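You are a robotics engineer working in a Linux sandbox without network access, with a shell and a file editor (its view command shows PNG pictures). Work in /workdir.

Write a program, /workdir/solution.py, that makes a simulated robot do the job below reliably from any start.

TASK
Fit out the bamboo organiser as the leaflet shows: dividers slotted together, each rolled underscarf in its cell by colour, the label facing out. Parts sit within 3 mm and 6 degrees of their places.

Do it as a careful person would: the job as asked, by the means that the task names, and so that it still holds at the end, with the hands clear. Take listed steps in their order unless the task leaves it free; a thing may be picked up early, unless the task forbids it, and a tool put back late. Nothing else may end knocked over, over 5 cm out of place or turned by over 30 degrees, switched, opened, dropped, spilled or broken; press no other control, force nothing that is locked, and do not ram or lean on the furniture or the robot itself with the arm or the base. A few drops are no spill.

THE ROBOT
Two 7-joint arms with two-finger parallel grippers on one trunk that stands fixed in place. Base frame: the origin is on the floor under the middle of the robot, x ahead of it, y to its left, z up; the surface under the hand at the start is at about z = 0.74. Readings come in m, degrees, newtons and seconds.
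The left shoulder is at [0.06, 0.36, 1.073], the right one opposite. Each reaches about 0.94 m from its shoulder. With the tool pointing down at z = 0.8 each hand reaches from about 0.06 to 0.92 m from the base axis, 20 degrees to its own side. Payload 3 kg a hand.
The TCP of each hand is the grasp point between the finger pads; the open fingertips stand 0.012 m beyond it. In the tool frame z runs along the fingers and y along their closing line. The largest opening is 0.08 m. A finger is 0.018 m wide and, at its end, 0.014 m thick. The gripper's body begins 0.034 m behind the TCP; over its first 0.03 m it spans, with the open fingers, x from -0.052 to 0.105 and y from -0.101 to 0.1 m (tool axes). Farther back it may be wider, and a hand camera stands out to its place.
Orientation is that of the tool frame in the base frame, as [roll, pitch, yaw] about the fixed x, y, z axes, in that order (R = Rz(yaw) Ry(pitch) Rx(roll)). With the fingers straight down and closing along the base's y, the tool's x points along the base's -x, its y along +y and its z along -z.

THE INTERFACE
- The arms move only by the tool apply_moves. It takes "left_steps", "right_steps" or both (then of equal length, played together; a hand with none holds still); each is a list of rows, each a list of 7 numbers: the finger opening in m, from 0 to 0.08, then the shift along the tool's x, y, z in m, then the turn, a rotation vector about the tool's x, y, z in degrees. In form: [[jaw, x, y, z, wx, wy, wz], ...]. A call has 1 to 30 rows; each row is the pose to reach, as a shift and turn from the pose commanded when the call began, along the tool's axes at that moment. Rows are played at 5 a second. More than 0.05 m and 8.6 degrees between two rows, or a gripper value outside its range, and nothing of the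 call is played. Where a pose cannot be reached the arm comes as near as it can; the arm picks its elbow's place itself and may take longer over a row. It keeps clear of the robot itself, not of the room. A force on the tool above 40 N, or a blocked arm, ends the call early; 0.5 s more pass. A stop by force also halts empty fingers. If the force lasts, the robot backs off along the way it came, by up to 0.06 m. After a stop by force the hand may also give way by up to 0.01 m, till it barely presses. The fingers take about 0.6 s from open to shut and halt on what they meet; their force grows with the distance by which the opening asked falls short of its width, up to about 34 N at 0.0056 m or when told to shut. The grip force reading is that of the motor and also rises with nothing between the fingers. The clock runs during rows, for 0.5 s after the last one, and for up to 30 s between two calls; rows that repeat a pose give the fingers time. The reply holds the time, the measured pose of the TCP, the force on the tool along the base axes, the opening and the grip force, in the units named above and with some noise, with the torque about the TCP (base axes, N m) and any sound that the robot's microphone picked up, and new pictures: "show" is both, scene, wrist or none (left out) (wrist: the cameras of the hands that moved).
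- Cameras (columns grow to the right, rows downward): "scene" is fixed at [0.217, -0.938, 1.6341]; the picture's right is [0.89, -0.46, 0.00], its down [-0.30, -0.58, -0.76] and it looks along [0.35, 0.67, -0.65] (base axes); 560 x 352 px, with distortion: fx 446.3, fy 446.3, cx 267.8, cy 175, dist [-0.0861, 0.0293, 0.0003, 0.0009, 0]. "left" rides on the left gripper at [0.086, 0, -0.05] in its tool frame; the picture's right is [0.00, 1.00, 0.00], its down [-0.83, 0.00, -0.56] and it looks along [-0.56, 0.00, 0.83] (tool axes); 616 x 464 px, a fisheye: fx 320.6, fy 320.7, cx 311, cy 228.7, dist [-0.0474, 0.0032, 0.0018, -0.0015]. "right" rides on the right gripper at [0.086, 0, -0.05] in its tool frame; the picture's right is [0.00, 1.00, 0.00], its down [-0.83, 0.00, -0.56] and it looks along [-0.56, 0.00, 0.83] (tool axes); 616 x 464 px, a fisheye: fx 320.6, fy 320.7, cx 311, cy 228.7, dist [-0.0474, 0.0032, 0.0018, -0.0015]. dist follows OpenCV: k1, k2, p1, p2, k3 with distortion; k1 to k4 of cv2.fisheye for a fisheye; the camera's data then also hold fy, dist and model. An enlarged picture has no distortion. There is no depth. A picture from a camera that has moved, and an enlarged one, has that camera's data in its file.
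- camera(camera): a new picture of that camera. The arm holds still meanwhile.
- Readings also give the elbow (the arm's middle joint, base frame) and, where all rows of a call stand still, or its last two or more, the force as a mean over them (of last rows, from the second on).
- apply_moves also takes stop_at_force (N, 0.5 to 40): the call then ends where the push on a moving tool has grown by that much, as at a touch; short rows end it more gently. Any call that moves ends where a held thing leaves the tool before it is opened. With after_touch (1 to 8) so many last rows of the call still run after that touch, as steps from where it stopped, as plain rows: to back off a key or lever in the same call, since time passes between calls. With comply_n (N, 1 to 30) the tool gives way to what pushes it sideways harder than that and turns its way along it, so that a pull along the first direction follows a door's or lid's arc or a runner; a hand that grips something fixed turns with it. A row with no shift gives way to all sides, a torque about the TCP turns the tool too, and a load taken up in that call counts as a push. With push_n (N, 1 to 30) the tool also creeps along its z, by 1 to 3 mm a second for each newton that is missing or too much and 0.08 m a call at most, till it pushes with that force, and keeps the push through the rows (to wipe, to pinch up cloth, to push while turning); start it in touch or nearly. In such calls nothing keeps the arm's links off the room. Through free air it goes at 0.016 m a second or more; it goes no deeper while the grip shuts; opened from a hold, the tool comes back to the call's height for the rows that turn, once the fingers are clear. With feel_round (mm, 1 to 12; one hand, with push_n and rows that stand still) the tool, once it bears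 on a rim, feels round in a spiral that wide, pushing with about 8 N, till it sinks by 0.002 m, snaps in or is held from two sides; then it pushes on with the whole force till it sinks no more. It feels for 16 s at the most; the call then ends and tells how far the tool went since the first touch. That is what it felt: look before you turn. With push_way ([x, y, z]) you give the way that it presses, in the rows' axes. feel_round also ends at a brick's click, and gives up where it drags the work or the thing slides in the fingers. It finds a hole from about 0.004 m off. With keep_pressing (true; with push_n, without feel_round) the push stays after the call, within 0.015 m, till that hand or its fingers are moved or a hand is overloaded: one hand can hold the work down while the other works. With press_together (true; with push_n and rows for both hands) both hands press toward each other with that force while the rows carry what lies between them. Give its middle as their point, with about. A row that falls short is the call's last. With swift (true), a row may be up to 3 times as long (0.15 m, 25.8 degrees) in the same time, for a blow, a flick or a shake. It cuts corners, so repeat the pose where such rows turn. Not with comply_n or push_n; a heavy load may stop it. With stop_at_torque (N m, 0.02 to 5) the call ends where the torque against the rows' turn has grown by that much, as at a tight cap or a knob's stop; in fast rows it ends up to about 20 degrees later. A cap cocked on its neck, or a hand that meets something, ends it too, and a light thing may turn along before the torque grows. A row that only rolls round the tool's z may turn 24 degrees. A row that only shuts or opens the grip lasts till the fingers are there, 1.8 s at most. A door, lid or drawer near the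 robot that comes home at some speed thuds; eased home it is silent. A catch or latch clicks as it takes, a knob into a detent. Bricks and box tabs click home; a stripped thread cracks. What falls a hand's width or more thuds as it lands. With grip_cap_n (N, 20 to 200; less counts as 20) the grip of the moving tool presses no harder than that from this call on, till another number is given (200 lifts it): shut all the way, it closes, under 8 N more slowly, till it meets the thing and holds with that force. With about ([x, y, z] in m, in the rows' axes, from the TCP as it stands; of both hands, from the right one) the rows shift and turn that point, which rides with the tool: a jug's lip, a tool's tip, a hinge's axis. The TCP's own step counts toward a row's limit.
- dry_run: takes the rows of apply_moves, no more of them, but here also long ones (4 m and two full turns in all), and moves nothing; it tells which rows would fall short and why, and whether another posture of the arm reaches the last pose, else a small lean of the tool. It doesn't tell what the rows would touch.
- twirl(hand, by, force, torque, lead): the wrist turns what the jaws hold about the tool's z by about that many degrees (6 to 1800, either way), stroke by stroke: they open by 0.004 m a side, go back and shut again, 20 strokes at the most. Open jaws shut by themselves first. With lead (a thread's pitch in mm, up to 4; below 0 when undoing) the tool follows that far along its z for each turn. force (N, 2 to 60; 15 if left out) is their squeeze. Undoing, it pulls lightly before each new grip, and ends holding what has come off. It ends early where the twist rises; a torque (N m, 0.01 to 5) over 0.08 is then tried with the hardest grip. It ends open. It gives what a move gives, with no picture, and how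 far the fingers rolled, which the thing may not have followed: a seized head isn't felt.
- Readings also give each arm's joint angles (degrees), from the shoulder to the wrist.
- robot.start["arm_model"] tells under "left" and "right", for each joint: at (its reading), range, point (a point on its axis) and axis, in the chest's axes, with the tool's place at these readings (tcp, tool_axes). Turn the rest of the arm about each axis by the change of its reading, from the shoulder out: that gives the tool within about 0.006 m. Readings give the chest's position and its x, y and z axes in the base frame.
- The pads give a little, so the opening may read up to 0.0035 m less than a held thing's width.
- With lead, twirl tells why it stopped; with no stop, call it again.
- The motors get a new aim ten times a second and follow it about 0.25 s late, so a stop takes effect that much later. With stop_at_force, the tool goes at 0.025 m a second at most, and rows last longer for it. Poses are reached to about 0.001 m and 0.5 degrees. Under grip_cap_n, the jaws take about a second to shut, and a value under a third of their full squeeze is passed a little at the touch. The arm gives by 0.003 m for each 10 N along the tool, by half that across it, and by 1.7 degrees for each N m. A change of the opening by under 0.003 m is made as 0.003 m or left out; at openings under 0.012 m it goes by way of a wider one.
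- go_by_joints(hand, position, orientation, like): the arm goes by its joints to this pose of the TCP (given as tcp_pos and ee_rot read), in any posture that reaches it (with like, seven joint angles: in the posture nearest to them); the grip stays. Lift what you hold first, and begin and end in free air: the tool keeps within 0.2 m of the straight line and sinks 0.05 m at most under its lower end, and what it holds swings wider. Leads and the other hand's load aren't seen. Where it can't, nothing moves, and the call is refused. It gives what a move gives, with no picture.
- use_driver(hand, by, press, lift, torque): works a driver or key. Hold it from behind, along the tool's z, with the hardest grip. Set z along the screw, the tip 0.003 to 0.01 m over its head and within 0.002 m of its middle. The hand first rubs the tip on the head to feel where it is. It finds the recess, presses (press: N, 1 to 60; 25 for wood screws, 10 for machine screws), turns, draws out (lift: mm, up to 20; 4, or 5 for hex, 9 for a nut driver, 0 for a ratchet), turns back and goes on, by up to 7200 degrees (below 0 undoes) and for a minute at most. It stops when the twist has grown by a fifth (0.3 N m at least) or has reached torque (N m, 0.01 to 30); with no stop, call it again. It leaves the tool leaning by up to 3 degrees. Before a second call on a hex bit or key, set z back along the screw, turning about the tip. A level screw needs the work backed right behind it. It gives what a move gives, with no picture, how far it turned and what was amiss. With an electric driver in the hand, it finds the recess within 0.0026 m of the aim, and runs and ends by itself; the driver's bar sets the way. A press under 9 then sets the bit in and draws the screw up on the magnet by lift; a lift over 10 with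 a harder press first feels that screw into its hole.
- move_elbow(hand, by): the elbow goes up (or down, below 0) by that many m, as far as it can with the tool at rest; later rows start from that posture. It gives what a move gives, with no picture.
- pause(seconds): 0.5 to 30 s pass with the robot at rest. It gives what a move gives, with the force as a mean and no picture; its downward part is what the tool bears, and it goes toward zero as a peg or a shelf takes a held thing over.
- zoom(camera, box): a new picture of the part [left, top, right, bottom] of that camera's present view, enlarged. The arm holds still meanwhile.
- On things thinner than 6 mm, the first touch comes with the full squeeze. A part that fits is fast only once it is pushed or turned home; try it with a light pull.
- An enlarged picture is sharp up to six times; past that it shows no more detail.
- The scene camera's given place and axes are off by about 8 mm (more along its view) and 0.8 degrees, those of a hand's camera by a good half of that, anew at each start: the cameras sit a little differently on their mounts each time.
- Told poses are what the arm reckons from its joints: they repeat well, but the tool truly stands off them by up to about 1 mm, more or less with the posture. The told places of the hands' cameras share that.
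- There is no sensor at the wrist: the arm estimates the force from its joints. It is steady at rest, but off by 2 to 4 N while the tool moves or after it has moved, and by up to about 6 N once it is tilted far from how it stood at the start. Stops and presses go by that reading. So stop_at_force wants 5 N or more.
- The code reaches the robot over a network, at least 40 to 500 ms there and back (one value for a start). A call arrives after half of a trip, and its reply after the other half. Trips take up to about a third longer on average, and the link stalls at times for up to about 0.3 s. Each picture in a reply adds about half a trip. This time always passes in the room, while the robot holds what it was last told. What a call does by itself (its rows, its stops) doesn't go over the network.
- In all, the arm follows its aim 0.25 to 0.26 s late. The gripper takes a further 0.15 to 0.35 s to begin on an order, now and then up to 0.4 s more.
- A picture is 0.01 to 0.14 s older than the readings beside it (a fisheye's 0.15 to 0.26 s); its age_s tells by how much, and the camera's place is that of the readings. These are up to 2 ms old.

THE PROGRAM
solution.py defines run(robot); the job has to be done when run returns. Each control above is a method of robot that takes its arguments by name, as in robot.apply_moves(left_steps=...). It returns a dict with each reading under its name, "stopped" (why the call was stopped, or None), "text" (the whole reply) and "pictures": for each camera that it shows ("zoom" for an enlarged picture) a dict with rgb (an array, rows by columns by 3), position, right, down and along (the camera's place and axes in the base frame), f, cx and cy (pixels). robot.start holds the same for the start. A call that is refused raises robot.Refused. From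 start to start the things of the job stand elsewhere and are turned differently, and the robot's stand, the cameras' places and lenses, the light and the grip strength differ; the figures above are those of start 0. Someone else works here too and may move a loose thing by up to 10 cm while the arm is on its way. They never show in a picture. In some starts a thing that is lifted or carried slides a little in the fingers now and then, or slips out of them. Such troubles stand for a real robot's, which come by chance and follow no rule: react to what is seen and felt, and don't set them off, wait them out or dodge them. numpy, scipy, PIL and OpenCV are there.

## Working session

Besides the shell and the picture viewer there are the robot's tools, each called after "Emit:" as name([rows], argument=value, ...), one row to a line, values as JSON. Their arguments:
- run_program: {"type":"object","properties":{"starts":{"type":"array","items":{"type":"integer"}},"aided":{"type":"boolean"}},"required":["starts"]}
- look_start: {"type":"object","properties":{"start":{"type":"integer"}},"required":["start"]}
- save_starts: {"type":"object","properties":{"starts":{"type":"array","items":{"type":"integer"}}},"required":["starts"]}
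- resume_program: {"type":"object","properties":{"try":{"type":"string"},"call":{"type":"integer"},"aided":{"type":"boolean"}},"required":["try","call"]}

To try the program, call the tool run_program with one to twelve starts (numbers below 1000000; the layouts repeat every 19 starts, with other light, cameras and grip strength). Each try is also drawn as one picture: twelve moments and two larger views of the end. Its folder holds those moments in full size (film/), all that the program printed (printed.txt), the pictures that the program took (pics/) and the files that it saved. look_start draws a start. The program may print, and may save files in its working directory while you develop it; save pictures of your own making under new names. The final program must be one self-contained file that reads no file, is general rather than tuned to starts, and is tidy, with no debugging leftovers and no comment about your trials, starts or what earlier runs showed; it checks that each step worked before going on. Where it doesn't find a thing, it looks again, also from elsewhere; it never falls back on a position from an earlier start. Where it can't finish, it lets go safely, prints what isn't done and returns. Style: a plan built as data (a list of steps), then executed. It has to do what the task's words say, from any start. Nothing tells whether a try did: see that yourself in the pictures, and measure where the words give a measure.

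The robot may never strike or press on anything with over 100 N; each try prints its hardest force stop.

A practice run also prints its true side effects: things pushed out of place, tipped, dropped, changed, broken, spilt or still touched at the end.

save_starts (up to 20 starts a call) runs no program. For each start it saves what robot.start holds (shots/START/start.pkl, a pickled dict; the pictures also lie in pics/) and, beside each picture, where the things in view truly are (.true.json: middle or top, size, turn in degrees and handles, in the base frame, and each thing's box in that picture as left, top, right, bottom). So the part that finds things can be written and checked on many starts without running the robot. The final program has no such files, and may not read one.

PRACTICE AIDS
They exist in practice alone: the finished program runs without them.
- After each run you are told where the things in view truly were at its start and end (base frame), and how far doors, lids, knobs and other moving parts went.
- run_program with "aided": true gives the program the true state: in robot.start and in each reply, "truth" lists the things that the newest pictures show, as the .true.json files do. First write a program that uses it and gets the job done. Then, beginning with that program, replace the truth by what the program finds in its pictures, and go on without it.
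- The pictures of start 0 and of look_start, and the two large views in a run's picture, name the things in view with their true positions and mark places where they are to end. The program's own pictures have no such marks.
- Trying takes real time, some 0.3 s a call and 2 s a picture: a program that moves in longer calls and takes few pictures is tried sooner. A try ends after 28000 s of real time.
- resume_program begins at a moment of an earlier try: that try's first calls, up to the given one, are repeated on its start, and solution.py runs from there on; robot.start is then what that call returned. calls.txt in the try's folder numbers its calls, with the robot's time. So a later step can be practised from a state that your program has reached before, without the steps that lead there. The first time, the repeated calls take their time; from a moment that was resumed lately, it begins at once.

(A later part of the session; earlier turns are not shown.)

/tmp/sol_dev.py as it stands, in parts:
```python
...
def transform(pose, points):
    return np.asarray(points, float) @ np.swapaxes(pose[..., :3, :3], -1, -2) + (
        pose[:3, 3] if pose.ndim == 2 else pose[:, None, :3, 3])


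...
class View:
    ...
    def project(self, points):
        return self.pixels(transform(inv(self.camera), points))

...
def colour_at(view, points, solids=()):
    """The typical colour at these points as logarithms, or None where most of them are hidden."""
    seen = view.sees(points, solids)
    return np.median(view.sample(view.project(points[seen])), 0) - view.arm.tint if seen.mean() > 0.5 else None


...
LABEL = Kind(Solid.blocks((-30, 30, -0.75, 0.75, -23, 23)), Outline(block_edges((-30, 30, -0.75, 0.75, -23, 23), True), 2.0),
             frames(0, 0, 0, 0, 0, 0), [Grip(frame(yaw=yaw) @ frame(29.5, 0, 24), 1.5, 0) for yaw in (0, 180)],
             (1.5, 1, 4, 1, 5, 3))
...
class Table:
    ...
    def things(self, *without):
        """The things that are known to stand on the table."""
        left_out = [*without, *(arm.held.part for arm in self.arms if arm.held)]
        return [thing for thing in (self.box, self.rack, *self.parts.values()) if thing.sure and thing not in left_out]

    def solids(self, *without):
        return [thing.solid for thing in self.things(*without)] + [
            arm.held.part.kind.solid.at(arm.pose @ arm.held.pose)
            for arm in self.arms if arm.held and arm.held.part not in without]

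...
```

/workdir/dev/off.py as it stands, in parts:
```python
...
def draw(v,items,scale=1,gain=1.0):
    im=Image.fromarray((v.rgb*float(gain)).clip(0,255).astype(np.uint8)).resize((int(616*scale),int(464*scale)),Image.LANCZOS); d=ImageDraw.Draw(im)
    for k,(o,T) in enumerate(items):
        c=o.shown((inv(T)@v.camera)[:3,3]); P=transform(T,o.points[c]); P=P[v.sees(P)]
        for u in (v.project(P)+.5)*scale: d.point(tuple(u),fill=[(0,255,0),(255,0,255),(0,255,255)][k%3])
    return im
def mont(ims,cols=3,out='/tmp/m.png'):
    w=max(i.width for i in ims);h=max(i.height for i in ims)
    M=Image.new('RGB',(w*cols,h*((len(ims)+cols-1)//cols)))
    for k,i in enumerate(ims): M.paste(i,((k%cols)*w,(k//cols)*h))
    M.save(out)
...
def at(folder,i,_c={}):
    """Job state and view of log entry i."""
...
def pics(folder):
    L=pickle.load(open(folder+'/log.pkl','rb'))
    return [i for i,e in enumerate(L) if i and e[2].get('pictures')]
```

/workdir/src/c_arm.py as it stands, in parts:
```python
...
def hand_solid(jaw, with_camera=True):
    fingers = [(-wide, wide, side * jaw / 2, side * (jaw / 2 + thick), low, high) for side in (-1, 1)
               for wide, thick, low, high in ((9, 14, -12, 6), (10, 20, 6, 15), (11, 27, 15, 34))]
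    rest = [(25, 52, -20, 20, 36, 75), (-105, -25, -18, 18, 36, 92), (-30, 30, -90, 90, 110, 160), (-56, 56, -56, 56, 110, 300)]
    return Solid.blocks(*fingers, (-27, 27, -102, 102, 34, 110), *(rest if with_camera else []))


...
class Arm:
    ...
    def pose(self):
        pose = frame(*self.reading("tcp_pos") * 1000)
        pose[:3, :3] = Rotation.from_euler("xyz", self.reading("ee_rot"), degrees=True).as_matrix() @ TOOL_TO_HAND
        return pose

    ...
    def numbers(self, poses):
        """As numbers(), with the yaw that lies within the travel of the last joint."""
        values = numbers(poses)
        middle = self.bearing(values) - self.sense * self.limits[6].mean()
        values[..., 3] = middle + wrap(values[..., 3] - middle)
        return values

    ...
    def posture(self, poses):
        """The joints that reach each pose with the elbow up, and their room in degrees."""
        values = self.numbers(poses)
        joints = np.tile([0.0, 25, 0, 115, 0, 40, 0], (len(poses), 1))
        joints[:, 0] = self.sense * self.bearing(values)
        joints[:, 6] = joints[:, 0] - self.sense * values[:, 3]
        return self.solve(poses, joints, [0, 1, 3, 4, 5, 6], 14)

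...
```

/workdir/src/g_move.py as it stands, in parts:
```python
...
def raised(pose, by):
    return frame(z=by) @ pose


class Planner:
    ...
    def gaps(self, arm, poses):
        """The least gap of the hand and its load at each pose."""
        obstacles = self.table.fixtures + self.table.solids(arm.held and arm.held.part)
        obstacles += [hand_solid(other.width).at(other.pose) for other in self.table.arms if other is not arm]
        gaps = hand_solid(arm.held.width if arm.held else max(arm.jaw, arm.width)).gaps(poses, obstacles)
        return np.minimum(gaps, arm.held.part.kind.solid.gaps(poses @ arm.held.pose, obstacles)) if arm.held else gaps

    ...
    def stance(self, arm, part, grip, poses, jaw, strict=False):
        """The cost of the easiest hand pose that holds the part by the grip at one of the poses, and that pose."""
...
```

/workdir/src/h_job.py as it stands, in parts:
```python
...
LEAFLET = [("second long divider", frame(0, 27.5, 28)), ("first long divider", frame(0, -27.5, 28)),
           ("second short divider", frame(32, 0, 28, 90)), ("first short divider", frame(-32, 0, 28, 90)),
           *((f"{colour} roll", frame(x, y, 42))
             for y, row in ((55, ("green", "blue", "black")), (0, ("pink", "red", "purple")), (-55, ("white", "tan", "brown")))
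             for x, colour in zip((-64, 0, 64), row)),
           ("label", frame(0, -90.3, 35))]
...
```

```bash
cd /workdir; for f in wrap drop off trace shots judge sim showlog; do echo "#### $f"; cat dev/$f.py; done; echo; cat /tmp/x1.py
```

```text
#### wrap


# ======== development wrapper
import pickle, time, traceback, base64, builtins
JOB=[None]; RESUME=None
def snap(job):
    if job is None or not hasattr(job,'table'): return None
    T=job.table
    return dict(arms={a.side:(a.mount,a.tint,a.elbow_limit,a.jaw,a.held and (a.held.part.name,a.held.pose.copy(),a.held.width)) for a in job.arms},
        things={t.name:(t.pose,t.sure,t.home and t.home.name) for t in [T.box,T.rack,*T.parts.values()]},
        fix=[(f.centres,f.halves,f.directions) for f in T.fixtures], step=STEP[0])
def restore(job,s):
    T=job.table; by={t.name:t for t in [T.box,T.rack,*T.parts.values()]}
    for n,(p,su,h) in s['things'].items(): by[n].pose,by[n].sure,by[n].home=p,su,by.get(h)
    T.fixtures=[Solid(*f) for f in s['fix']]
    for a in job.arms:
        a.mount,a.tint,a.elbow_limit,a.jaw,h=s['arms'][a.side]
        a.held=h and Hold(by[h[0]],h[1],h[2])
STEP=[None]; NOTES=[]; ROBOT=[None]
def note(*a): NOTES.append('#%d '%(len(ROBOT[0].log)-1)+' '.join(map(str,a)))
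class Log:
    def __init__(s, robot):
        s.robot=robot; s.start=robot.start; s.Refused=robot.Refused; s.log=[('start',{},robot.start,None)]
    def __getattr__(s, name):
        def f(**kw):
            st=snap(JOB[0])
            try: r=getattr(s.robot,name)(**kw)
            except s.Refused as e: s.log.append((name,kw,{'refused':str(e)},st)); raise
            s.log.append((name,kw,r,st)); return r
        return f
_init=Job.__init__
def _new_init(self,robot):
    if RESUME and not robot.start.get('pictures',{}).get('left') or RESUME and not robot.start['pictures'].get('right') or RESUME and 'arm_model' not in robot.start:
        robot.start={**RESUME['start'],**robot.start,'pictures':RESUME['start']['pictures']}
    _init(self,robot); JOB[0]=self
    if RESUME: restore(self,RESUME['state']); self.views=[]
Job.__init__=_new_init
def _traced(step):
    act=step.action
    def f(*a,**k):
        STEP[0]=step.name; return act(*a,**k)
    step.action=f
for _s in PLAN: _traced(_s)
_run=run
def run(robot):
    robot=ROBOT[0]=Log(robot); global print
    print=lambda *a,**k: builtins.print('#%d'%(len(robot.log)-1),*a,**k)
    if RESUME: del PLAN[:[s.name for s in PLAN].index(RESUME['state']['step'])]
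    t0=time.time()
    try: _run(robot)
    finally:
        print('cpu',round(time.process_time()),'real',round(time.time()-t0))
        open('notes.txt','w').write('\n'.join(NOTES)+'\n')
        pickle.dump(robot.log,open('log.pkl','wb'))
#### drop

# ======== practice harness: let parts go on purpose while they are carried
import random as _random
DROP=dict(plan=None,armed=None,rng=None,only_look=ONLY_LOOK if 'ONLY_LOOK' in globals() else False)
_play=Arm.play
def _dropping_play(self,path,guard=None):
    D=DROP
    if self.held and D['armed'] is not None and not guard:
        if D['armed']<len(path):
            n=int(D['armed']); D['armed']=None
            steps=inv(self.pose)@path[:n+4]
            turns=Rotation.from_matrix(steps[:,:3,:3]).as_rotvec(degrees=True)@TOOL_TO_HAND
            jaw=np.where(np.arange(len(steps))>=min(n,len(steps)-1),(self.held.width+12)/1000,0)
            note('DROP',self.held.part.name)
            self.link.call('apply_moves',**{self.side+'_steps':np.c_[jaw,steps[:,:3,3]@TOOL_TO_HAND/1000,turns].tolist()})
            self.link.call('apply_moves',**{self.side+'_steps':[[(self.held.width+12)/1000,0,0,0,0,0,0]]*2})
            self.lose_hold()
        D['armed']-=len(path)
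    return _play(self,path,guard)
Arm.play=_dropping_play
_take=Job.take
def _arming_take(self,part,*a,**k):
    D=DROP
    if D['rng'] is None:
        D['rng']=R=_random.Random(int(abs(self.table.box.pose[0,3])*1000)); D['plan']=drop_plan(R)
    D['armed']=None
    if part.name in D['plan']: D['plan'].remove(part.name); D['armed']=D['rng'].uniform(2,20)
    return _take(self,part,*a,**k)
Job.take=_arming_take
#### off
import sys,pickle,numpy as np,glob,time,types,os
sys.path.insert(0,'/workdir')
src=''.join(open(f).read() for f in sorted(glob.glob('/workdir/src/[a-z]_*.py')))
open('/tmp/sol_dev.py','w').write(src+'\ndef note(*a): pass\n')
sys.path.insert(0,'/tmp')
from sol_dev import *
from PIL import Image,ImageDraw
np.set_printoptions(precision=2,suppress=True,linewidth=200)
class Rb:
    class Refused(Exception): pass
def load(folder):
    L=pickle.load(open(folder+'/log.pkl','rb'))
    rb=Rb(); rb.start=L[0][2]; link=Link(rb); A={s:Arm(link,s) for s in('left','right')}
    V={'left':[],'right':[]}; truth={}
    for i,e in enumerate(L):
        r=e[2]
        if 'left_tcp_pos' in r: link.readings=r
        for t in r.get('truth',[]): truth[(t['name'],tuple(t['centre']))]=t
        for s in A:
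            if s in r.get('pictures',{}):
                v=View(r['pictures'][s],A[s]); v.rgb=r['pictures'][s]['rgb']; v.pic=r['pictures'][s]; v.i=i; v.truth=r.get('truth'); V[s].append(v)
    return link,A,V,list(truth.values())
def tpose(t):
    T=frame(*np.array(t['centre'])*1000,t['yaw'])
    return T@frame(0,3.0,-25) if 'bamboo' in t['name'] else T
def draw(v,items,scale=1,gain=1.0):
    im=Image.fromarray((v.rgb*float(gain)).clip(0,255).astype(np.uint8)).resize((int(616*scale),int(464*scale)),Image.LANCZOS); d=ImageDraw.Draw(im)
    for k,(o,T) in enumerate(items):
        c=o.shown((inv(T)@v.camera)[:3,3]); P=transform(T,o.points[c]); P=P[v.sees(P)]
        for u in (v.project(P)+.5)*scale: d.point(tuple(u),fill=[(0,255,0),(255,0,255),(0,255,255)][k%3])
    return im
def mont(ims,cols=3,out='/tmp/m.png'):
    w=max(i.width for i in ims);h=max(i.height for i in ims)
    M=Image.new('RGB',(w*cols,h*((len(ims)+cols-1)//cols)))
    for k,i in enumerate(ims): M.paste(i,((k%cols)*w,(k//cols)*h))
    M.save(out)
def surveys():
    d={}
    for f in sorted(glob.glob('/workdir/runs/0[01][0-9]_start*')):
        n=int(f.split('start')[1])
        if 38<=n<=56 and int(f.split('/')[-1][:3])<=12: d[n]=f
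    return d
def calibrated(only=None):
    cal=pickle.load(open('/workdir/dev/cal.pkl','rb'))
    for n,f in sorted(surveys().items()):
        if only and n not in only: continue
        link,A,V,truth=load(f)
        for s in A: A[s].mount=cal[n][s][0]
        yield n,A,V,truth,cal[n]['left'][1]
def at(folder,i,_c={}):
    """Job state and view of log entry i."""
    if folder not in _c: _c.clear(); _c[folder]=pickle.load(open(folder+'/log.pkl','rb'))
    L=_c[folder]; rb=Rb(); rb.start=L[0][2]
    st=L[i][3]
    job=Job.__new__(Job); link=Link(rb); job.left,job.right=job.arms=Arm(link,'left'),Arm(link,'right'); T=job.table=Table(job.arms); job.planner=Planner(T); job.views=[]
    by={t.name:t for t in [T.box,T.rack,*T.parts.values()]}
    for n,(p,su,h) in st['things'].items(): by[n].pose,by[n].sure,by[n].home=p,su,by.get(h)
    T.fixtures=[Solid(*f) for f in st['fix']]
    for a in job.arms:
        a.mount,a.tint,a.elbow_limit,a.jaw,h=st['arms'][a.side]; a.held=h and Hold(by[h[0]],h[1],h[2])
    r=L[i][2]; link.readings=r; v=None
    for a in job.arms:
        if a.side in r.get('pictures',{}):
            v=View(r['pictures'][a.side],a); v.rgb=r['pictures'][a.side]['rgb']; v.truth=r.get('truth'); v.i=i
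    return job,v
def pics(folder):
    L=pickle.load(open(folder+'/log.pkl','rb'))
    return [i for i,e in enumerate(L) if i and e[2].get('pictures')]
#### trace
# part pose (believed) in the box frame after each call, with truth at pictures
from off import *
def word(n): return 'rolled' if 'roll' in n else 'long' if 'long' in n else 'short divider' if 'short' in n else 'label'
f='/workdir/runs/'+sys.argv[1]; L=pickle.load(open(f+'/log.pkl','rb'))
for i in range(int(sys.argv[2]),min(int(sys.argv[3])+1,len(L))):
    n,kw,r,st=L[i]
    if 'left_tcp_pos' not in r: print(i,n,str(r)[:100]); continue
    job,v=at(f,i); T=job.table
    a=job.left if 'left_steps' in kw or kw.get('hand')=='left' else job.right
    s='%d %s %2d%s'%(i,a.side[0],len(kw.get(a.side+'_steps',[])),'G' if 'stop_at_force' in kw else ' ')
    if a.held:
        N=numbers(inv(T.box.pose)@a.pose@a.held.pose); s+=' part %s inhand %s'%(N.round(1),numbers(a.held.pose)[[0,1,2,4]].round(1))
    else: s+=' hand %s'%numbers(a.pose).round(0)
    s+=' F%s w%.1f'%(np.array(r[a.side+'_force']),a.width)
    if r['stopped']: s+=' STOP '+r['stopped'][11:17]+r['stopped'][28:45]
    if v and a.held and v.truth:
        P=a.pose@a.held.pose; c=[t for t in v.truth if word(a.held.part.name) in t['name']]; b=[t for t in v.truth if 'bamboo' in t['name']]
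        if c:
            t=min(c,key=lambda t:norm(np.array(t['centre'])*1000-P[:3,3]))
            s+='\n      true inhand %s tilt %s'%(transform(inv(a.pose),np.array(t['centre'])*1000).round(1),t['tilt'])
        if b: s+=' true box %s'%numbers(inv(T.box.pose)@tpose(b[0]))[:4].round(1)
    print(s)
#### shots
from off import *
f='/workdir/runs/'+sys.argv[1]; ims=[]
for i in pics(f):
    if int(sys.argv[2])<=i<=int(sys.argv[3]):
        job,v=at(f,i); ims.append(draw(v,[],1,150/np.percentile(v.rgb,95)))
        if len(ims)==1:
            for t in v.truth:
                if len(sys.argv)>4 and sys.argv[4] in t['name']: print(t['name'],t['centre'],t['yaw'],t['tilt'])
mont(ims,min(len(ims),2 if len(ims)==4 else 3))
#### judge
# errors of the parts against their places, from the newest truth in an aided log
from off import *
def errors(things):
    box=tpose([t for t in things if 'bamboo' in t['name']][0]); out=[]
    for name,place in LEAFLET:
        w='rolled' if 'roll' in name else 'long' if 'long' in name else 'short divider' if 'short' in name else 'label'
        c=[t for t in things if w in t['name']]; G=box@place
        if not c: out.append((name,None)); continue
        t=min(c,key=lambda t:norm(np.array(t['centre'])*1000-G[:3,3]))
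        out.append((name,transform(inv(box),np.array(t['centre'])*1000)-place[:3,3],t.get('tilt',0)))
    return out
if __name__=='__main__':
  for f in sys.argv[1:]:
    L=pickle.load(open(f+'/log.pkl','rb'))
    T=[e[2]['truth'] for e in L if e[2].get('truth') and e[2].get('pictures')]
    T=max(T[-3:][::-1],key=len)
    print(f,' '.join('%s %s'%(e[0].split()[-2 if 'roll' in e[0] else 0][:3],'-' if e[1] is None else '%.1f,%.1f'%tuple(e[1][:2])+('!' if norm(e[1])>2.4 else '')) for e in errors(T)))
#### sim
from off import *
import sol_dev as S
class Sim:
    class Refused(Exception): pass
    def __init__(s,start):
        s.start=start; s.r={k:v for k,v in start.items() if k not in('pictures','truth')}; s.calls=0; s.rows=0; s.gj=0; s.maxel=0; s.mingap=99
    def setup(s,job): s.job=job
    def put(s,side,J):
        A=getattr(s.job,side); tcp,hand,piv,_=A.forward(J[None])
        s.r[side+'_joint angles']=J.tolist(); s.maxel=max(s.maxel,piv[0,3,1]); return tcp[0],hand[0]
    def apply_moves(s,show=None,stop_at_force=None,**kw):
        s.r=dict(s.r); s.r['stopped']=None; s.calls+=1
        for key,rows in kw.items():
            side=key.split('_')[0]; A=getattr(s.job,side); P0=A.pose; J=A.reading('joint angles'); prev=np.zeros(7)
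            assert len(rows)<=30
            for row in np.array(rows):
                s.rows+=1
                assert norm(row[1:4]-prev[1:4])<=.05 and (Rotation.from_rotvec(row[4:],degrees=True)*Rotation.from_rotvec(prev[4:],degrees=True).inv()).magnitude()<np.radians(8.6); prev=row
                D=frame(*row[1:4]@TOOL_TO_HAND*1000); D[:3,:3]=Rotation.from_rotvec(row[4:]@TOOL_TO_HAND,degrees=True).as_matrix()
                P=P0@D; Js,room=A.solve(P[None],J[None],list(range(7)),6); J=Js[0]; s.put(side,J)
                if room[0]<0: s.r['stopped']='sim: out of reach or elbow'; break
            s.r[side+'_tcp_pos']=(P[:3,3]/1000).tolist(); s.r[side+'_ee_rot']=Rotation.from_matrix(P[:3,:3]@TOOL_TO_HAND).as_euler('xyz',degrees=True).tolist()
            if row[0]>0: s.r[side+'_width']=row[0]
            elif s.r[side+'_width']>0.0105 and not A.held: s.r[side+'_width']=s.r[side+'_width']-0.016
        return s.r
    def go_by_joints(s,hand,position,orientation,like):
        s.r=dict(s.r); s.gj+=1; s.put(hand,np.array(like)); return s.r
class V0:
    def __init__(s,arm): s.arm=arm; s.hand=arm.pose
def states():
    p='/workdir/dev/states.pkl'
    D=pickle.load(open(p,'rb')) if os.path.exists(p) else {}
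    for n,f in sorted(surveys().items()):
        if n in D: continue
        link,A,V,truth=load(f); T=Table([A['left'],A['right']]); views=V['left']+V['right']
        T.settle(T.box,T.find_box(V['left'][:3])); T.find_fixtures(V['left'][:3]+V['right'][:5])
        T.calibrate(A['left'],V['left'][:7],20); T.calibrate(A['right'],V['right'],1)
        T.find_fixtures(views); T.find_rolls(views); T.find_rack(V['left'][:7]); T.find_holder(views)
        D[n]=dict(start=link.robot.start,poses={t.name:t.pose for t in T.things()},fix=[(f.centres,f.halves,f.directions) for f in T.fixtures],wall=A['left'].elbow_limit+135)
        pickle.dump(D,open(p,'wb'))
    return D
def make(d):
    sim=Sim(d['start']); job=Job(sim); sim.setup(job); T=job.table
    for t in [T.box,T.rack,*T.parts.values()]: t.pose,t.sure=d['poses'][t.name].copy(),True
    T.fixtures=[Solid(*f) for f in d['fix']]
    for a in job.arms: a.elbow_limit=d['wall']-135
    return sim,job
def stub():
    Job.lower_label=lambda s,arm,aim,seat,*a:(arm.move(aim(72,0,5.5),aim(50,0,5.5),aim(seat)),True)[1]; Arm.look=lambda s:V0(s); Table.review_rolls=lambda *a:None; Table.confirm=lambda *a,**k:True
    S.locate=lambda views,o,pose,*a,**k:(pose,Fit(np.zeros(6),1,100,np.zeros(6)))
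if __name__=='__main__':
    D=states(); stub()
    for n,d in D.items():
        if len(sys.argv)>1 and str(n) not in sys.argv[1:]: continue
        sim,job=make(d); t0=time.time(); out=[]
        ch=job.take
        def take(part,arm,grip): out.append(arm.side[0].upper()+('%d'%numbers(grip.pose)[4] if abs(numbers(grip.pose)[4])>1 else '')); return ch(part,arm,grip)
        job.take=take
        for step in PLAN[4:]:
            try: step.action(job,*step.arguments,0)
            except Setback as e: out.append('[%s: %s]'%(step.name,e)); job.make_safe()
        print(n,' '.join(out),'calls',sim.calls,'gj',sim.gj,'elbow',round(sim.maxel-d['wall']),round(time.time()-t0),flush=True)
#### showlog
import pickle,sys,numpy as np
np.set_printoptions(precision=4,suppress=True,linewidth=220)
L=pickle.load(open(sys.argv[1]+'/log.pkl','rb')); a=int(sys.argv[2]); b=int(sys.argv[3]) if len(sys.argv)>3 else len(L)
for i in list(range(len(L)))[a:b]:
    n,kw,r=L[i][:3]
    for s in ('left','right'):
        if s+'_steps' in kw or kw.get('hand')==s:
            rows=kw.get(s+'_steps') or [[0]*7]
            e=r[s+'_ee_rot']
            print(i,s[0],len(rows),'t',r['clock'],(np.array(r[s+'_tcp_pos'])*1000).round(1),e,'J',np.round(r[s+'_joint angles']).astype(int),'elb',np.round(r[s+'_elbow'],2),'F',r[s+'_force'],'w',round(r[s+'_width']*1000,1),'G' if 'stop_at_force' in kw else '','PIC' if r.get('pictures') else '',(r['stopped'] or '')[:70],[ (k[:30],r[k]) for k in r if 'reach' in k or 'sound' in k or 'heard' in k] or '')


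def drop_plan(R):
    names=[n for n,_ in LEAFLET]
    k=R.randrange(4)
    if R.random()<0.6:
        del PLAN[8:-2]
        return names[k:4]+['label']
    return [n for n in names[4:] if R.random()<0.6]
def _only_look(self,part):
    try: _search(self,part)
    except Setback: pass
    raise Setback('looked')
_search=Job.search; Job.search=_only_look
```

```bash
cd /workdir; for r in runs/016_*; do echo "== $r"; cut -c1-200 $r/printed.txt | head -40; done; ls runs/016_start57
```

```text
== runs/016_start57
#132 fit the black roll: the black roll is no longer between the fingers
#140 fit the black roll: looked
#146 fit the pink roll: the pink roll is no longer between the fingers
#154 fit the pink roll: looked
#159 fit the red roll: the red roll is no longer between the fingers
#169 fit the red roll: looked
#187 fit the white roll: the white roll is no longer between the fingers
#195 fit the white roll: looked
#197 fit the tan roll: the tan roll is not where it was
#205 fit the tan roll: looked
#212 fit the brown roll: the brown roll is no longer between the fingers
#220 fit the brown roll: looked
#241 cpu 27 real 309
== runs/016_start59
#56 fit the first long divider: the first long divider is no longer between the fingers
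#64 fit the first long divider: looked
#71 fit the second short divider: the second short divider is no longer between the fingers
#79 fit the second short divider: looked
#86 fit the first short divider: the first short divider is no longer between the fingers
#94 fit the first short divider: looked
#101 fit the label: the label is no longer between the fingers
#109 fit the label: looked
#110 cpu 11 real 164
== runs/016_start60
#73 fit the second short divider: the second short divider is no longer between the fingers
#81 fit the second short divider: looked
#88 fit the first short divider: the first short divider is no longer between the fingers
#96 fit the first short divider: looked
#101 fit the label: the fingers met something on their way to the label
#103 fit the label: the label is not where it was
#104 cpu 12 real 149
== runs/016_start62
#55 fit the first long divider: the first long divider is no longer between the fingers
#63 fit the first long divider: looked
#69 fit the second short divider: the second short divider is no longer between the fingers
#77 fit the second short divider: looked
#80 fit the first short divider: the fingers met something on their way to the first short divider
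#83 fit the first short divider: the fingers met something on their way to the first short divider
#90 fit the label: the label is no longer between the fingers
#98 fit the label: looked
#101 cpu 11 real 151
== runs/016_start63
#106 fit the green roll: the green roll is no longer between the fingers
#114 fit the green roll: looked
#121 fit the blue roll: the blue roll is no longer between the fingers
#129 fit the blue roll: looked
#135 fit the black roll: the black roll is no longer between the fingers
#143 fit the black roll: looked
#150 fit the pink roll: the pink roll is no longer between the fingers
#158 fit the pink roll: looked
#165 fit the red roll: the red roll is no longer between the fingers
#173 fit the red roll: looked
#195 fit the white roll: the white roll is no longer between the fingers
#204 fit the white roll: looked
#210 fit the tan roll: the tan roll is no longer between the fingers
#218 fit the tan roll: looked
#226 fit the brown roll: the brown roll is no longer between the fingers
#234 fit the brown roll: looked
#241 fit the label: the label is no longer between the fingers
#249 fit the label: looked
#250 cpu 26 real 332
== runs/016_start64
#108 fit the green roll: the green roll is no longer between the fingers
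#116 fit the green roll: looked
#124 fit the blue roll: the blue roll is no longer between the fingers
#132 fit the blue roll: looked
#138 fit the black roll: the black roll is no longer between the fingers
#146 fit the black roll: looked
#165 fit the red roll: the red roll is no longer between the fingers
#173 fit the red roll: looked
#189 fit the white roll: the white roll is not where it was
#197 fit the white roll: looked
#228 fit the label: the label is no longer between the fingers
#236 fit the label: looked
#237 cpu 25 real 298
== runs/016_start66
#36 fit the second long divider: the second long divider is no longer between the fingers
#44 fit the second long divider: looked
#50 fit the first long divider: the first long divider is no longer between the fingers
#58 fit the first long divider: looked
#65 fit the second short divider: the second short divider is no longer between the fingers
#73 fit the second short divider: looked
#82 fit the first short divider: the first short divider is no longer between the fingers
#90 fit the first short divider: looked
#97 fit the label: the label is no longer between the fingers
#105 fit the label: looked
#108 cpu 12 real 157
== runs/016_start67
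#118 fit the blue roll: the blue roll is no longer between the fingers
#126 fit the blue roll: looked
#128 fit the black roll: the black roll is not where it was
#136 fit the black roll: looked
#142 fit the pink roll: the pink roll is no longer between the fingers
#150 fit the pink roll: looked
#170 fit the purple roll: the purple roll is no longer between the fingers
#178 fit the purple roll: looked
#186 fit the white roll: the white roll is no longer between the fingers
#194 fit the white roll: looked
#219 fit the label: neither hand can bring the label to its place
#219 fit the label: neither hand can bring the label to its place
#220 cpu 24 real 306
== runs/016_start71
#115 fit the green roll: the green roll is no longer between the fingers
#123 fit the green roll: looked
#141 fit the black roll: the black roll is no longer between the fingers
#149 fit the black roll: looked
#158 fit the pink roll: the pink roll is no longer between the fingers
#166 fit the pink roll: looked
#185 fit the purple roll: the purple roll is no longer between the fingers
#193 fit the purple roll: looked
#201 fit the white roll: the white roll is no longer between the fingers
#209 fit the white roll: looked
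#249 fit the brown roll: the brown roll does not go in
#254 fit the brown roll: the brown roll is not where it was
#277 cpu 25 real 356
== runs/016_start72
#106 fit the green roll: the green roll is no longer between the fingers
#115 fit the green roll: looked
#145 fit the pink roll: the pink roll is no longer between the fingers
#153 fit the pink roll: looked
#174 fit the purple roll: the purple roll is no longer between the fingers
#182 fit the purple roll: looked
#203 fit the tan roll: the tan roll is no longer between the fingers
#211 fit the tan roll: looked
#218 fit the brown roll: the brown roll is no longer between the fingers
#226 fit the brown roll: looked
#233 fit the label: the label is no longer between the fingers
#241 fit the label: looked
#242 cpu 24 real 323
calls.txt
film
film.png
log.pkl
notes.txt
pics
printed.txt
solution.py
```

```bash
cd /workdir; cat > dev/t38.py <<'E'
from off import *
f='/workdir/runs/016_start67'
job,v=at(f,220); T=job.table; P=job.planner
part=T.parts['label']; goal=T.box.pose@raised(dict(LEAFLET)['label'],14)
print(numbers(part.pose),numbers(goal),part.sure)
for t in T.things(): print(t.name,numbers(t.pose).round(0))
for arm in job.arms:
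  for g in part.kind.grips:
    for nm,p,j in(('start',part.pose,17.5),('goal',goal,11.5)):
        h=(p@g.pose)[None]
        print(arm.side,numbers(g.pose).round(0),nm,P.stance(arm,part,g,p[None],j,True)[0],P.stance(arm,part,g,p[None],j,False)[0],arm.numbers(h)[0].round(0),arm.posture(h)[1],hand_solid(j).gaps(h,T.fixtures+T.solids(part)))
E
cd dev; python t38.py
```

```text
[791.83 269.86 768.    26.    -0.     0.  ] [707.75 -10.85 789.24 -19.59  -0.     0.  ] True
box [738.  74. 740. -20.  -0.   0.]
rack [759. 338. 740.  26.  -0.   0.]
first long divider [729.  48. 769. -20.   1.   0.]
second long divider [747. 100. 769. -20.  -0.   0.]
first short divider [708.  85. 768.  70.   0.  -0.]
second short divider [769.  63. 768.  70.  -0.   0.]
label [792. 270. 768.  26.  -0.   0.]
white roll [682. -92. 774.   0.  -0.   0.]
tan roll [719.  23. 782. -20.  -0.   0.]
brown roll [780.   2. 782. -20.  -0.   0.]
pink roll [ 829. -111.  774.    0.   -0.    0.]
red roll [737.  74. 782. -20.  -0.   0.]
purple roll [732. -58. 774.   0.  -0.   0.]
green roll [696. 147. 782. -20.  -0.   0.]
blue roll [ 767. -301.  774.    0.   -0.    0.]
black roll [ 829. -224.  774.    0.   -0.    0.]
left [30.  0. 24.  0. -0.  0.] start 2.3864521400069942 2.3864521400069942 [818. 283. 792.  26.  -0.   0.] [35.83] [23.]
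left [30.  0. 24.  0. -0.  0.] goal inf inf [736. -21. 813. -20.  -0.   0.] [30.13] [-6.76]
left [-30.   0.  24. 180.  -0.   0.] start 2.657049784167504 2.657049784167504 [ 765.  257.  792. -154.   -0.    0.] [48.94] [23.]
left [-30.   0.  24. 180.  -0.   0.] goal inf 12.034076940105077 [ 680.   -1.  813. -200.   -0.    0.] [39.6] [2.96]
right [30.  0. 24.  0. -0.  0.] start inf inf [818. 283. 792.  26.  -0.   0.] [-1.] [23.]
right [30.  0. 24.  0. -0.  0.] goal inf inf [736. -21. 813. -20.  -0.   0.] [39.58] [-6.76]
right [-30.   0.  24. 180.  -0.   0.] start inf inf [765. 257. 792. 206.  -0.   0.] [-1.] [23.]
right [-30.   0.  24. 180.  -0.   0.] goal inf 11.618888722279157 [680.  -1. 813. 160.  -0.   0.] [50.61] [2.96]
```

```bash
cd /workdir; for r in runs/016_*; do echo "== $r"; grep -c . $r/notes.txt; grep -E "divider|label" $r/notes.txt | cut -c1-120; done
```

```text
== runs/016_start57
12
#50 check second long divider True [ 0.3 -0.1  0.  -0.2 -0.5 -0. ]
#67 check first long divider True [-0.2  0.3  0.  -0.  -0.1  0. ]
#84 check second short divider True [-0.  -0.1  0.2 -0.   0.3 -0. ]
#101 check first short divider True [-0.1  0.1  0.7 -0.  -0.  -0. ]
#240 check label True [ 0.4  0.1  0.1 -0.1  0.3 -0.2]
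== runs/016_start59
5
#49 check second long divider True [ 0.1  0.3 -2.3  0.2  0.1  0. ]
#54 DROP first long divider
#69 DROP second short divider
#84 DROP first short divider
#99 DROP label
== runs/016_start60
4
#50 check second long divider True [-0.1 -0.2  1.7 -0.1 -0.8  0. ]
#67 check first long divider True [ 0.  -0.   1.5 -0.1  0.4  0. ]
#71 DROP second short divider
#86 DROP first short divider
== runs/016_start62
4
#48 check second long divider True [ 0.1 -0.2  0.1 -0.   0.1  0. ]
#53 DROP first long divider
#67 DROP second short divider
#88 DROP label
== runs/016_start63
14
#48 check second long divider True [ 0.1 -0.1  0.2 -0.1 -0.2 -0. ]
#65 check first long divider True [ 0.1  0.2  0.3  0.1 -0.1  0. ]
#82 check second short divider True [-0.  -0.1 -0.1 -0.1  0.1  0. ]
#99 check first short divider True [-0.   0.1  0.8 -0.  -0.1  0. ]
#239 DROP label
== runs/016_start64
13
#48 check second long divider True [-0.1  0.2 -0.1 -0.  -0.1  0. ]
#65 check first long divider True [-0.   0.3  0.9 -0.   0.5 -0. ]
#82 check second short divider True [-0.   0.1 -0.1  0.1  0.1  0. ]
#99 check first short divider True [ 0.1 -0.5  2.8 -0.2  0.3  0. ]
#226 DROP label
== runs/016_start66
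4
#48 DROP first long divider
#63 DROP second short divider
#80 DROP first short divider
#95 DROP label
== runs/016_start67
12
#48 check second long divider True [ 0.1  0.1  0.4 -0.1 -0.1  0. ]
#65 check first long divider True [-0.1  0.2  1.2 -0.2  0.6  0. ]
#82 check second short divider True [ 0.  -0.4 -0.4 -0.2 -0.  -0. ]
#99 check first short divider True [ 0.1 -0.3  0.2 -0.2  0.1  0. ]
== runs/016_start71
13
#55 check second long divider True [ 0.1  0.5 -1.   0.1 -0.3  0. ]
#72 check first long divider True [ 0.1 -0.6  0.5  0.1 -0.   0. ]
#89 check second short divider True [-0.  -0.2  3.7  0.  -0.2  0. ]
#106 check first short divider True [ 0.   0.8  1.1  0.1  0.5 -0. ]
#276 check label True [-0.9 -0.1  1.   0.1  0.3 -1.6]
== runs/016_start72
14
#48 check second long divider True [ 0.2 -0.6  0.3  0.1 -0.2  0. ]
#65 check first long divider True [-0.1 -0.2 -0.   0.3 -0.2  0. ]
#82 check second short divider True [-0.   0.3  0.5 -0.1 -0.   0. ]
#99 check first short divider True [-0.1 -0.1  0.2  0.2 -0.9  0. ]
#231 DROP label
```

```bash
cd /workdir/dev; cat > cases.py <<'E'
from off import *
import re
def word(n): return 'rolled' if 'roll' in n else 'long' if 'long' in n else 'short divider' if 'short' in n else 'label'
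def cases(pattern='016_*'):
    out=[]
    for f in sorted(glob.glob('/workdir/runs/'+pattern)):
        lines=open(f+'/printed.txt').read().split('\n')
        for a,b in zip(lines,lines[1:]):
            m=re.match(r'#(\d+) fit the (.*?): (.*)',a); n=re.match(r'#(\d+) fit the (.*?): (looked|.*is lost)',b)
            if m and n and m[2]==n[2]: out.append((f,m[2],int(m[1]),int(n[1])))
    return out
def case(f,name,a,b):
    ids=[i for i in pics(f) if a<i<=b]
    job,_=at(f,ids[0]); views=[]; truth={}
    for i in ids:
        j,v=at(f,i); v.arm=getattr(job,v.arm.side); views.append(v)
        for t in v.truth: truth[(t['name'],tuple(np.round(t['centre'],3)))]=t
    return job,views,list(truth.values())
if __name__=='__main__':
    for c in cases():
        job,views,truth=case(*c); T=job.table; part=T.parts[c[1]]
        cand=[t for t in truth if word(c[1]) in t['name']]
        known=[t for t in T.things(part) if t.kind is part.kind]
        free=[t for t in cand if all(norm(np.array(t['centre'])*1000-k.pose[:3,3])>6 for k in known)]
        print(c[0][-7:],c[1],c[2],len(views),part.pose[:3,3].round(0),[((np.array(t['centre'])*1000).round(0).tolist(),t['yaw'],t['tilt']) for t in free])
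    print(free[0])
E
python cases.py
```

```text
start57 black roll 132 4 [ 574. -147.  865.] [([567.0, -159.0, 774.0], 84.0, 0)]
start57 pink roll 146 4 [ 753. -134.  866.] [([754.0, -133.0, 774.0], -22.0, 0)]
start57 red roll 159 4 [ 390. -293.  838.] [([389.0, -293.0, 774.0], 166.0, 0)]
start57 white roll 187 4 [ 617. -222.  866.] [([628.0, -220.0, 774.0], 70.0, 0)]
start57 tan roll 197 4 [ 884. -285.  774.] [([822.0, -323.0, 774.0], -163.0, 0)]
start57 brown roll 212 4 [457. -83. 866.] [([476.0, -92.0, 774.0], -159.0, 0)]
start59 first long divider 56 4 [700. 165. 852.] [([705.0, 227.0, 810.0], -29.0, 0)]
start59 second short divider 71 4 [734.  89. 853.] [([749.0, 92.0, 783.0], 48.0, 90)]
start59 first short divider 86 4 [688. 132. 853.] [([702.0, 142.0, 786.0], 16.0, 101), ([745.0, 89.0, 781.0], 48.0, 90)]
start59 label 101 4 [664. 111. 856.] [([649.0, 114.0, 763.0], -12.0, 112)]
start60 second short divider 73 4 [720. 294. 852.] [([728.0, 276.0, 759.0], 20.0, 90)]
start60 first short divider 88 4 [664. 164. 853.] [([677.0, 200.0, 760.0], -39.0, 0), ([728.0, 276.0, 759.0], 20.0, 90)]
start62 first long divider 55 4 [718. 265. 852.] [([722.0, 324.0, 777.0], -15.0, 0)]
start62 second short divider 69 4 [701. 274. 852.] [([701.0, 274.0, 765.0], -12.0, 0)]
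start62 label 90 4 [676.  -9. 856.] [([661.0, 44.0, 749.0], -23.0, 90)]
start63 green roll 106 4 [ 581. -211.  843.] [([588.0, -210.0, 774.0], 19.0, 0)]
start63 blue roll 121 4 [ 649. -129.  866.] [([639.0, -172.0, 774.0], -78.0, 0)]
start63 black roll 135 4 [ 807. -198.  854.] [([811.0, -194.0, 774.0], -2.0, 0)]
start63 pink roll 150 4 [770. -57. 866.] [([824.0, -112.0, 763.0], 63.0, 90), ([811.0, -194.0, 774.0], -2.0, 0)]
start63 red roll 165 4 [651. -23. 867.] [([824.0, -112.0, 763.0], 63.0, 90), ([594.0, -70.0, 774.0], -107.0, 0), ([811.0, -194.0, 774.0], -2.0, 0)]
start63 white roll 195 4 [ 722. -115.  866.] [([694.0, -171.0, 774.0], 69.0, 0), ([824.0, -112.0, 763.0], 63.0, 90), ([594.0, -70.0, 774.0], -107.0, 0), ([811.0, -194.0, 774.0], -2.0, 0)]
start63 tan roll 210 4 [ 829. -301.  854.] [([831.0, -293.0, 774.0], -101.0, 0), ([824.0, -112.0, 763.0], 63.0, 90), ([594.0, -70.0, 774.0], -107.0, 0), ([811.0, -194.0, 774.0], -2.0, 0)]
start63 brown roll 226 4 [612.  34. 866.] [([590.0, -25.0, 774.0], -44.0, 0), ([824.0, -112.0, 763.0], 63.0, 90), ([594.0, -70.0, 774.0], -107.0, 0), ([811.0, -194.0, 774.0], -2.0, 0)]
start63 label 241 4 [737. 234. 855.] [([752.0, 217.0, 741.0], 25.0, 90)]
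start64 green roll 108 4 [548.  95. 862.] [([548.0, 96.0, 782.0], -120.0, 0)]
start64 blue roll 124 4 [ 589. -132.  865.] [([548.0, 96.0, 782.0], -120.0, 0), ([594.0, -174.0, 842.0], -172.0, 0)]
start64 black roll 138 4 [ 770. -148.  843.] [([548.0, 96.0, 782.0], -120.0, 0), ([594.0, -174.0, 842.0], -172.0, 0), ([772.0, -146.0, 774.0], -135.0, 0)]
start64 red roll 165 4 [586.  58. 865.] [([570.0, 2.0, 774.0], -79.0, 0), ([548.0, 96.0, 782.0], -120.0, 0), ([594.0, -174.0, 842.0], -172.0, 0)]
start64 white roll 189 4 [ 585. -163.  774.] [([585.0, -163.0, 774.0], 73.0, 0), ([548.0, 96.0, 782.0], -120.0, 0), ([632.0, -204.0, 763.0], -132.0, 90)]
start64 label 228 4 [481. 352. 844.] [([482.0, 351.0, 768.0], -8.0, 0)]
start66 second long divider 36 4 [630. 294. 852.] [([588.0, 295.0, 760.0], -26.0, 82)]
start66 first long divider 50 4 [648. 328. 833.] [([634.0, 334.0, 765.0], -26.0, 0), ([588.0, 295.0, 760.0], -26.0, 82)]
start66 second short divider 65 4 [610. 135. 852.] [([599.0, 201.0, 777.0], -24.0, 0)]
start66 first short divider 82 4 [641.  62. 827.] [([641.0, 63.0, 785.0], -11.0, 3), ([602.0, 206.0, 759.0], -26.0, 90)]
start66 label 97 4 [549.  61. 855.] [([488.0, 127.0, 741.0], -142.0, 90)]
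start67 blue roll 118 4 [ 762. -298.  854.] [([767.0, -301.0, 774.0], 91.0, 0)]
start67 black roll 128 4 [ 777. -211.  774.] [([829.0, -224.0, 774.0], 1.0, 0)]
start67 pink roll 142 4 [ 834. -123.  866.] [([829.0, -111.0, 774.0], -1.0, 0)]
start67 purple roll 170 4 [761.  -5. 866.] [([731.0, -58.0, 774.0], -171.0, 0)]
start67 white roll 186 4 [673. -49. 867.] [([682.0, -92.0, 774.0], 78.0, 0)]
start71 green roll 115 4 [ 508. -211.  866.] [([474.0, -229.0, 774.0], 39.0, 0)]
start71 black roll 141 4 [ 761. -135.  866.] [([761.0, -135.0, 774.0], 84.0, 0)]
start71 pink roll 158 4 [691.  98. 866.] [([703.0, 25.0, 799.0], -166.0, 47)]
start71 purple roll 185 4 [618. -96. 866.] [([703.0, 25.0, 799.0], -166.0, 47), ([628.0, -101.0, 774.0], -36.0, 0)]
start71 white roll 201 4 [594.  80. 867.] [([579.0, 18.0, 824.0], 135.0, 0), ([703.0, 25.0, 799.0], -166.0, 47)]
start72 green roll 106 4 [ 457. -195.  843.] [([456.0, -195.0, 774.0], 106.0, 0)]
start72 pink roll 145 4 [753. -96. 854.] [([752.0, -98.0, 774.0], 76.0, 0)]
start72 purple roll 174 4 [612.  79. 867.] [([610.0, 81.0, 782.0], -72.0, 0)]
start72 tan roll 203 4 [711.   4. 866.] [([677.0, -76.0, 763.0], 79.0, 90), ([610.0, 81.0, 782.0], -72.0, 0)]
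start72 brown roll 218 4 [519. -98. 865.] [([677.0, -76.0, 763.0], 79.0, 90), ([527.0, -106.0, 774.0], -16.0, 0), ([610.0, 81.0, 782.0], -72.0, 0)]
start72 label 233 4 [676. 272. 855.] [([699.0, 250.0, 752.0], 38.0, 118)]
{'name': 'label card', 'centre': [0.699, 0.25, 0.752], 'size': [0.06, 0.002, 0.046], 'yaw': 38.0, 'tilt': 118, 'foot_top_z': [0.74, 0.763]}
```

```bash
cd /workdir/dev; cat > t39.py <<'E'
from cases import *
C=cases(); ims=[]
want=[('63','pink roll'),('72','tan roll'),('71','pink roll'),('64','white roll')]
for c in C:
    if (c[0][-2:],c[1]) in want:
        job,views,truth=case(*c); T=job.table
        tt=[t for t in truth if 'rolled' in t['name'] and t['tilt']>20]
        p=np.array(tt[0]['centre'])*1000
        for v in views:
            u=v.project(p); im=draw(v,[],1,150/np.percentile(v.rgb,95)).crop((u[0]-90,u[1]-75,u[0]+90,u[1]+75)).resize((360,300),Image.LANCZOS); ims.append(im)
mont(ims,4)
E
python t39.py
```

```text
(no output)
```

View /tmp/m.png

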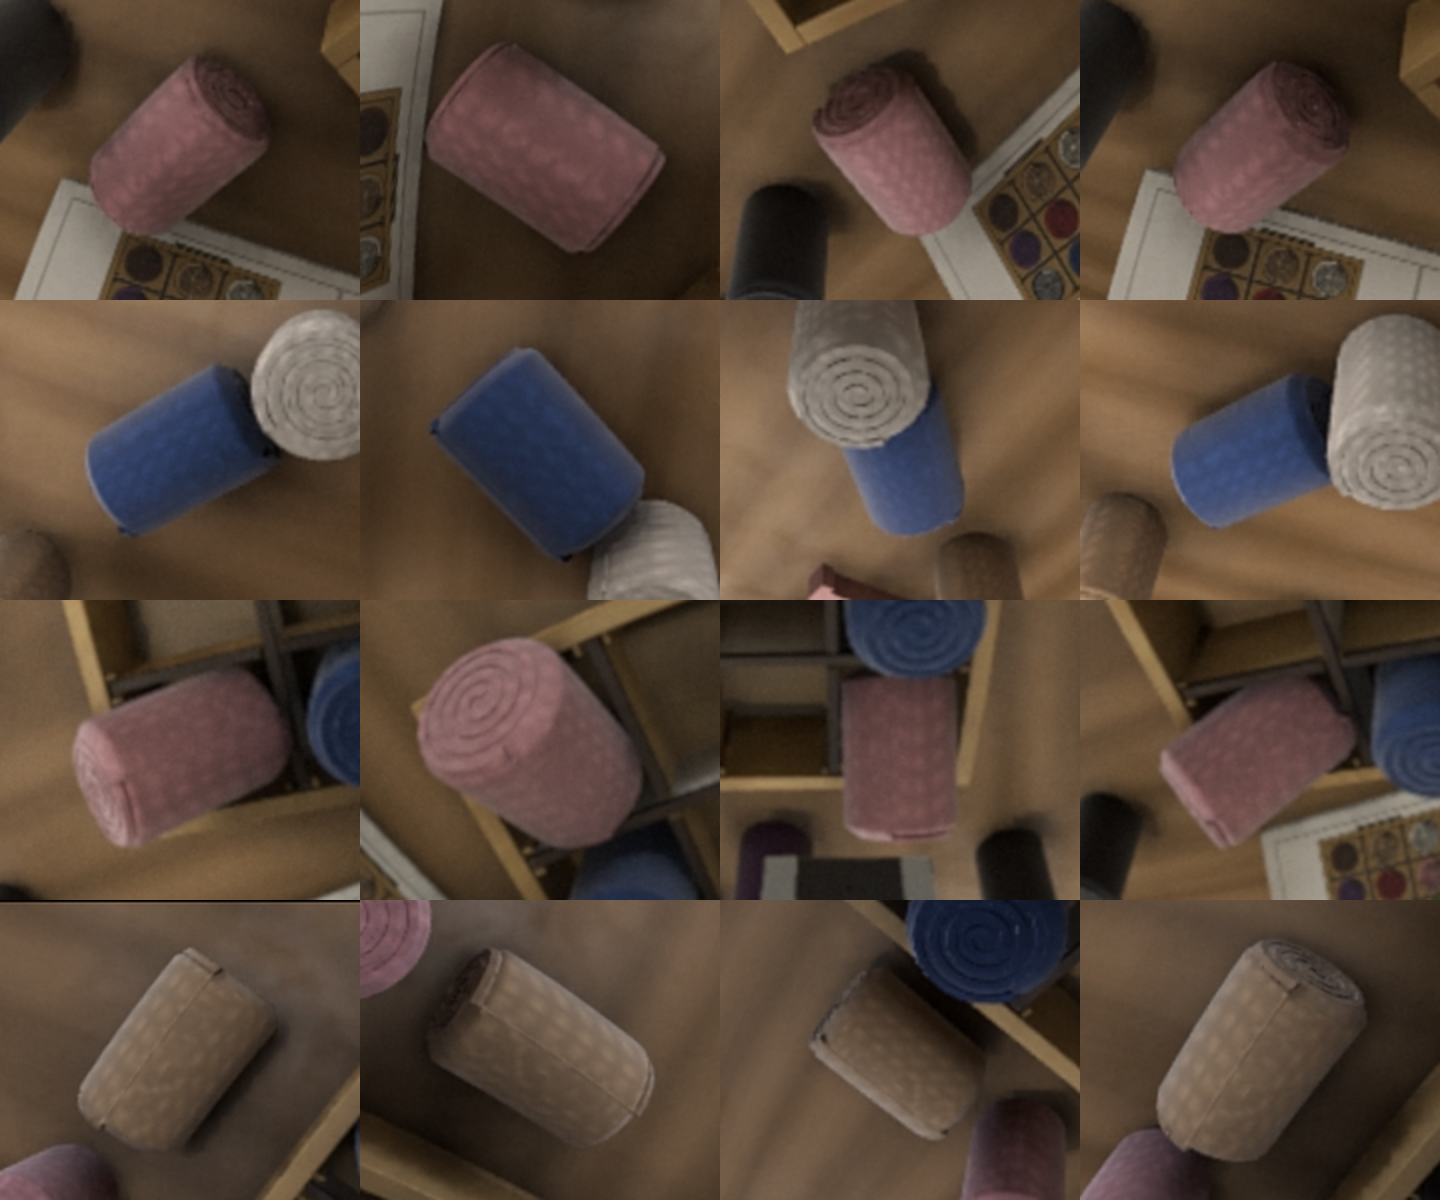

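```bash
cd /workdir/dev; cat > t40.py <<'E'
from cases import *
C=cases(); ims=[]
for c in C:
    if 'divider' in c[1]:
        job,views,truth=case(*c); T=job.table; part=T.parts[c[1]]
        known=[t for t in T.things(part) if t.kind is part.kind]
        tt=[t for t in truth if word(c[1]) in t['name'] and all(norm(np.array(t['centre'])*1000-k.pose[:3,3])>6 for k in known)]
        p=np.array(tt[0]['centre'])*1000
        v=views[3]
        u=v.project(p); im=draw(v,[],1,150/np.percentile(v.rgb,95)).crop((u[0]-170,u[1]-140,u[0]+170,u[1]+140)); ImageDraw.Draw(im).text((4,4),c[0][-2:]+' '+c[1]); ims.append(im)
mont(ims,4)
# colours of strips and label in the rack
for n in (57,59,60,62,63,64,66,67,71,72):
    f='/workdir/runs/016_start%d'%n
    i=[i for i in pics(f) if at(f,i)[0].table.rack.sure][0]
    job,v=at(f,i); T=job.table; out=[]
    for p in T.plates:
        pts=np.array([(x,0,20) for x in range(-20,21,2)]) if p.kind is not LABEL else np.array([(x,0,z) for x in range(-24,25,4) for z in (10,14,18)])
        out.append(colour_at(v,transform(p.pose,pts),T.solids(p)))
    print(n,out)
E
python t40.py
```

```text
57 [array([-0.8 , -0.87, -1.02]), array([-0.81, -0.87, -1.01]), array([-0.75, -0.79, -0.93]), array([-0.45, -0.47, -0.58]), array([-0.14, -0.1 , -0.23])]
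59 [array([-1.03, -1.09, -1.32]), array([-0.98, -1.05, -1.26]), array([-0.96, -1.  , -1.21]), array([-0.62, -0.63, -0.79]), array([-0.38, -0.33, -0.51])]
60 [array([-1.16, -1.25, -1.38]), array([-1.08, -1.18, -1.3 ]), array([-0.97, -1.05, -1.16]), array([-0.77, -0.86, -0.95]), array([-0.35, -0.34, -0.43])]
62 [array([-0.79, -0.87, -1.05]), array([-0.79, -0.86, -1.02]), array([-0.7 , -0.76, -0.92]), array([-0.42, -0.45, -0.57]), array([-0.14, -0.11, -0.26])]
63 [array([-0.99, -1.1 , -1.23]), array([-1.03, -1.16, -1.26]), array([-0.94, -1.04, -1.16]), array([-0.66, -0.75, -0.84]), array([-0.25, -0.24, -0.31])]
64 [array([-0.83, -0.92, -1.05]), array([-0.83, -0.91, -1.02]), array([-0.74, -0.8 , -0.9 ]), array([-0.47, -0.5 , -0.57]), array([-0.23, -0.21, -0.32])]
66 [array([-0.89, -0.88, -0.97]), array([-0.72, -0.72, -0.83]), array([-0.71, -0.7 , -0.78]), array([-0.48, -0.44, -0.52]), array([-0.25, -0.15, -0.19])]
67 [array([-0.94, -1.04, -1.27]), array([-0.92, -1.04, -1.24]), array([-0.71, -0.76, -0.97]), array([-0.67, -0.75, -0.9 ]), array([-0.22, -0.2 , -0.39])]
71 [array([-0.79, -0.79, -0.92]), array([-0.83, -0.83, -0.95]), array([-0.76, -0.75, -0.88]), array([-0.56, -0.57, -0.68]), array([-0.12, -0.02, -0.11])]
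72 [array([-0.85, -0.94, -1.04]), array([-0.94, -1.03, -1.13]), array([-0.8 , -0.9 , -1.03]), array([-0.74, -0.83, -0.94]), array([-0.24, -0.25, -0.35])]
```

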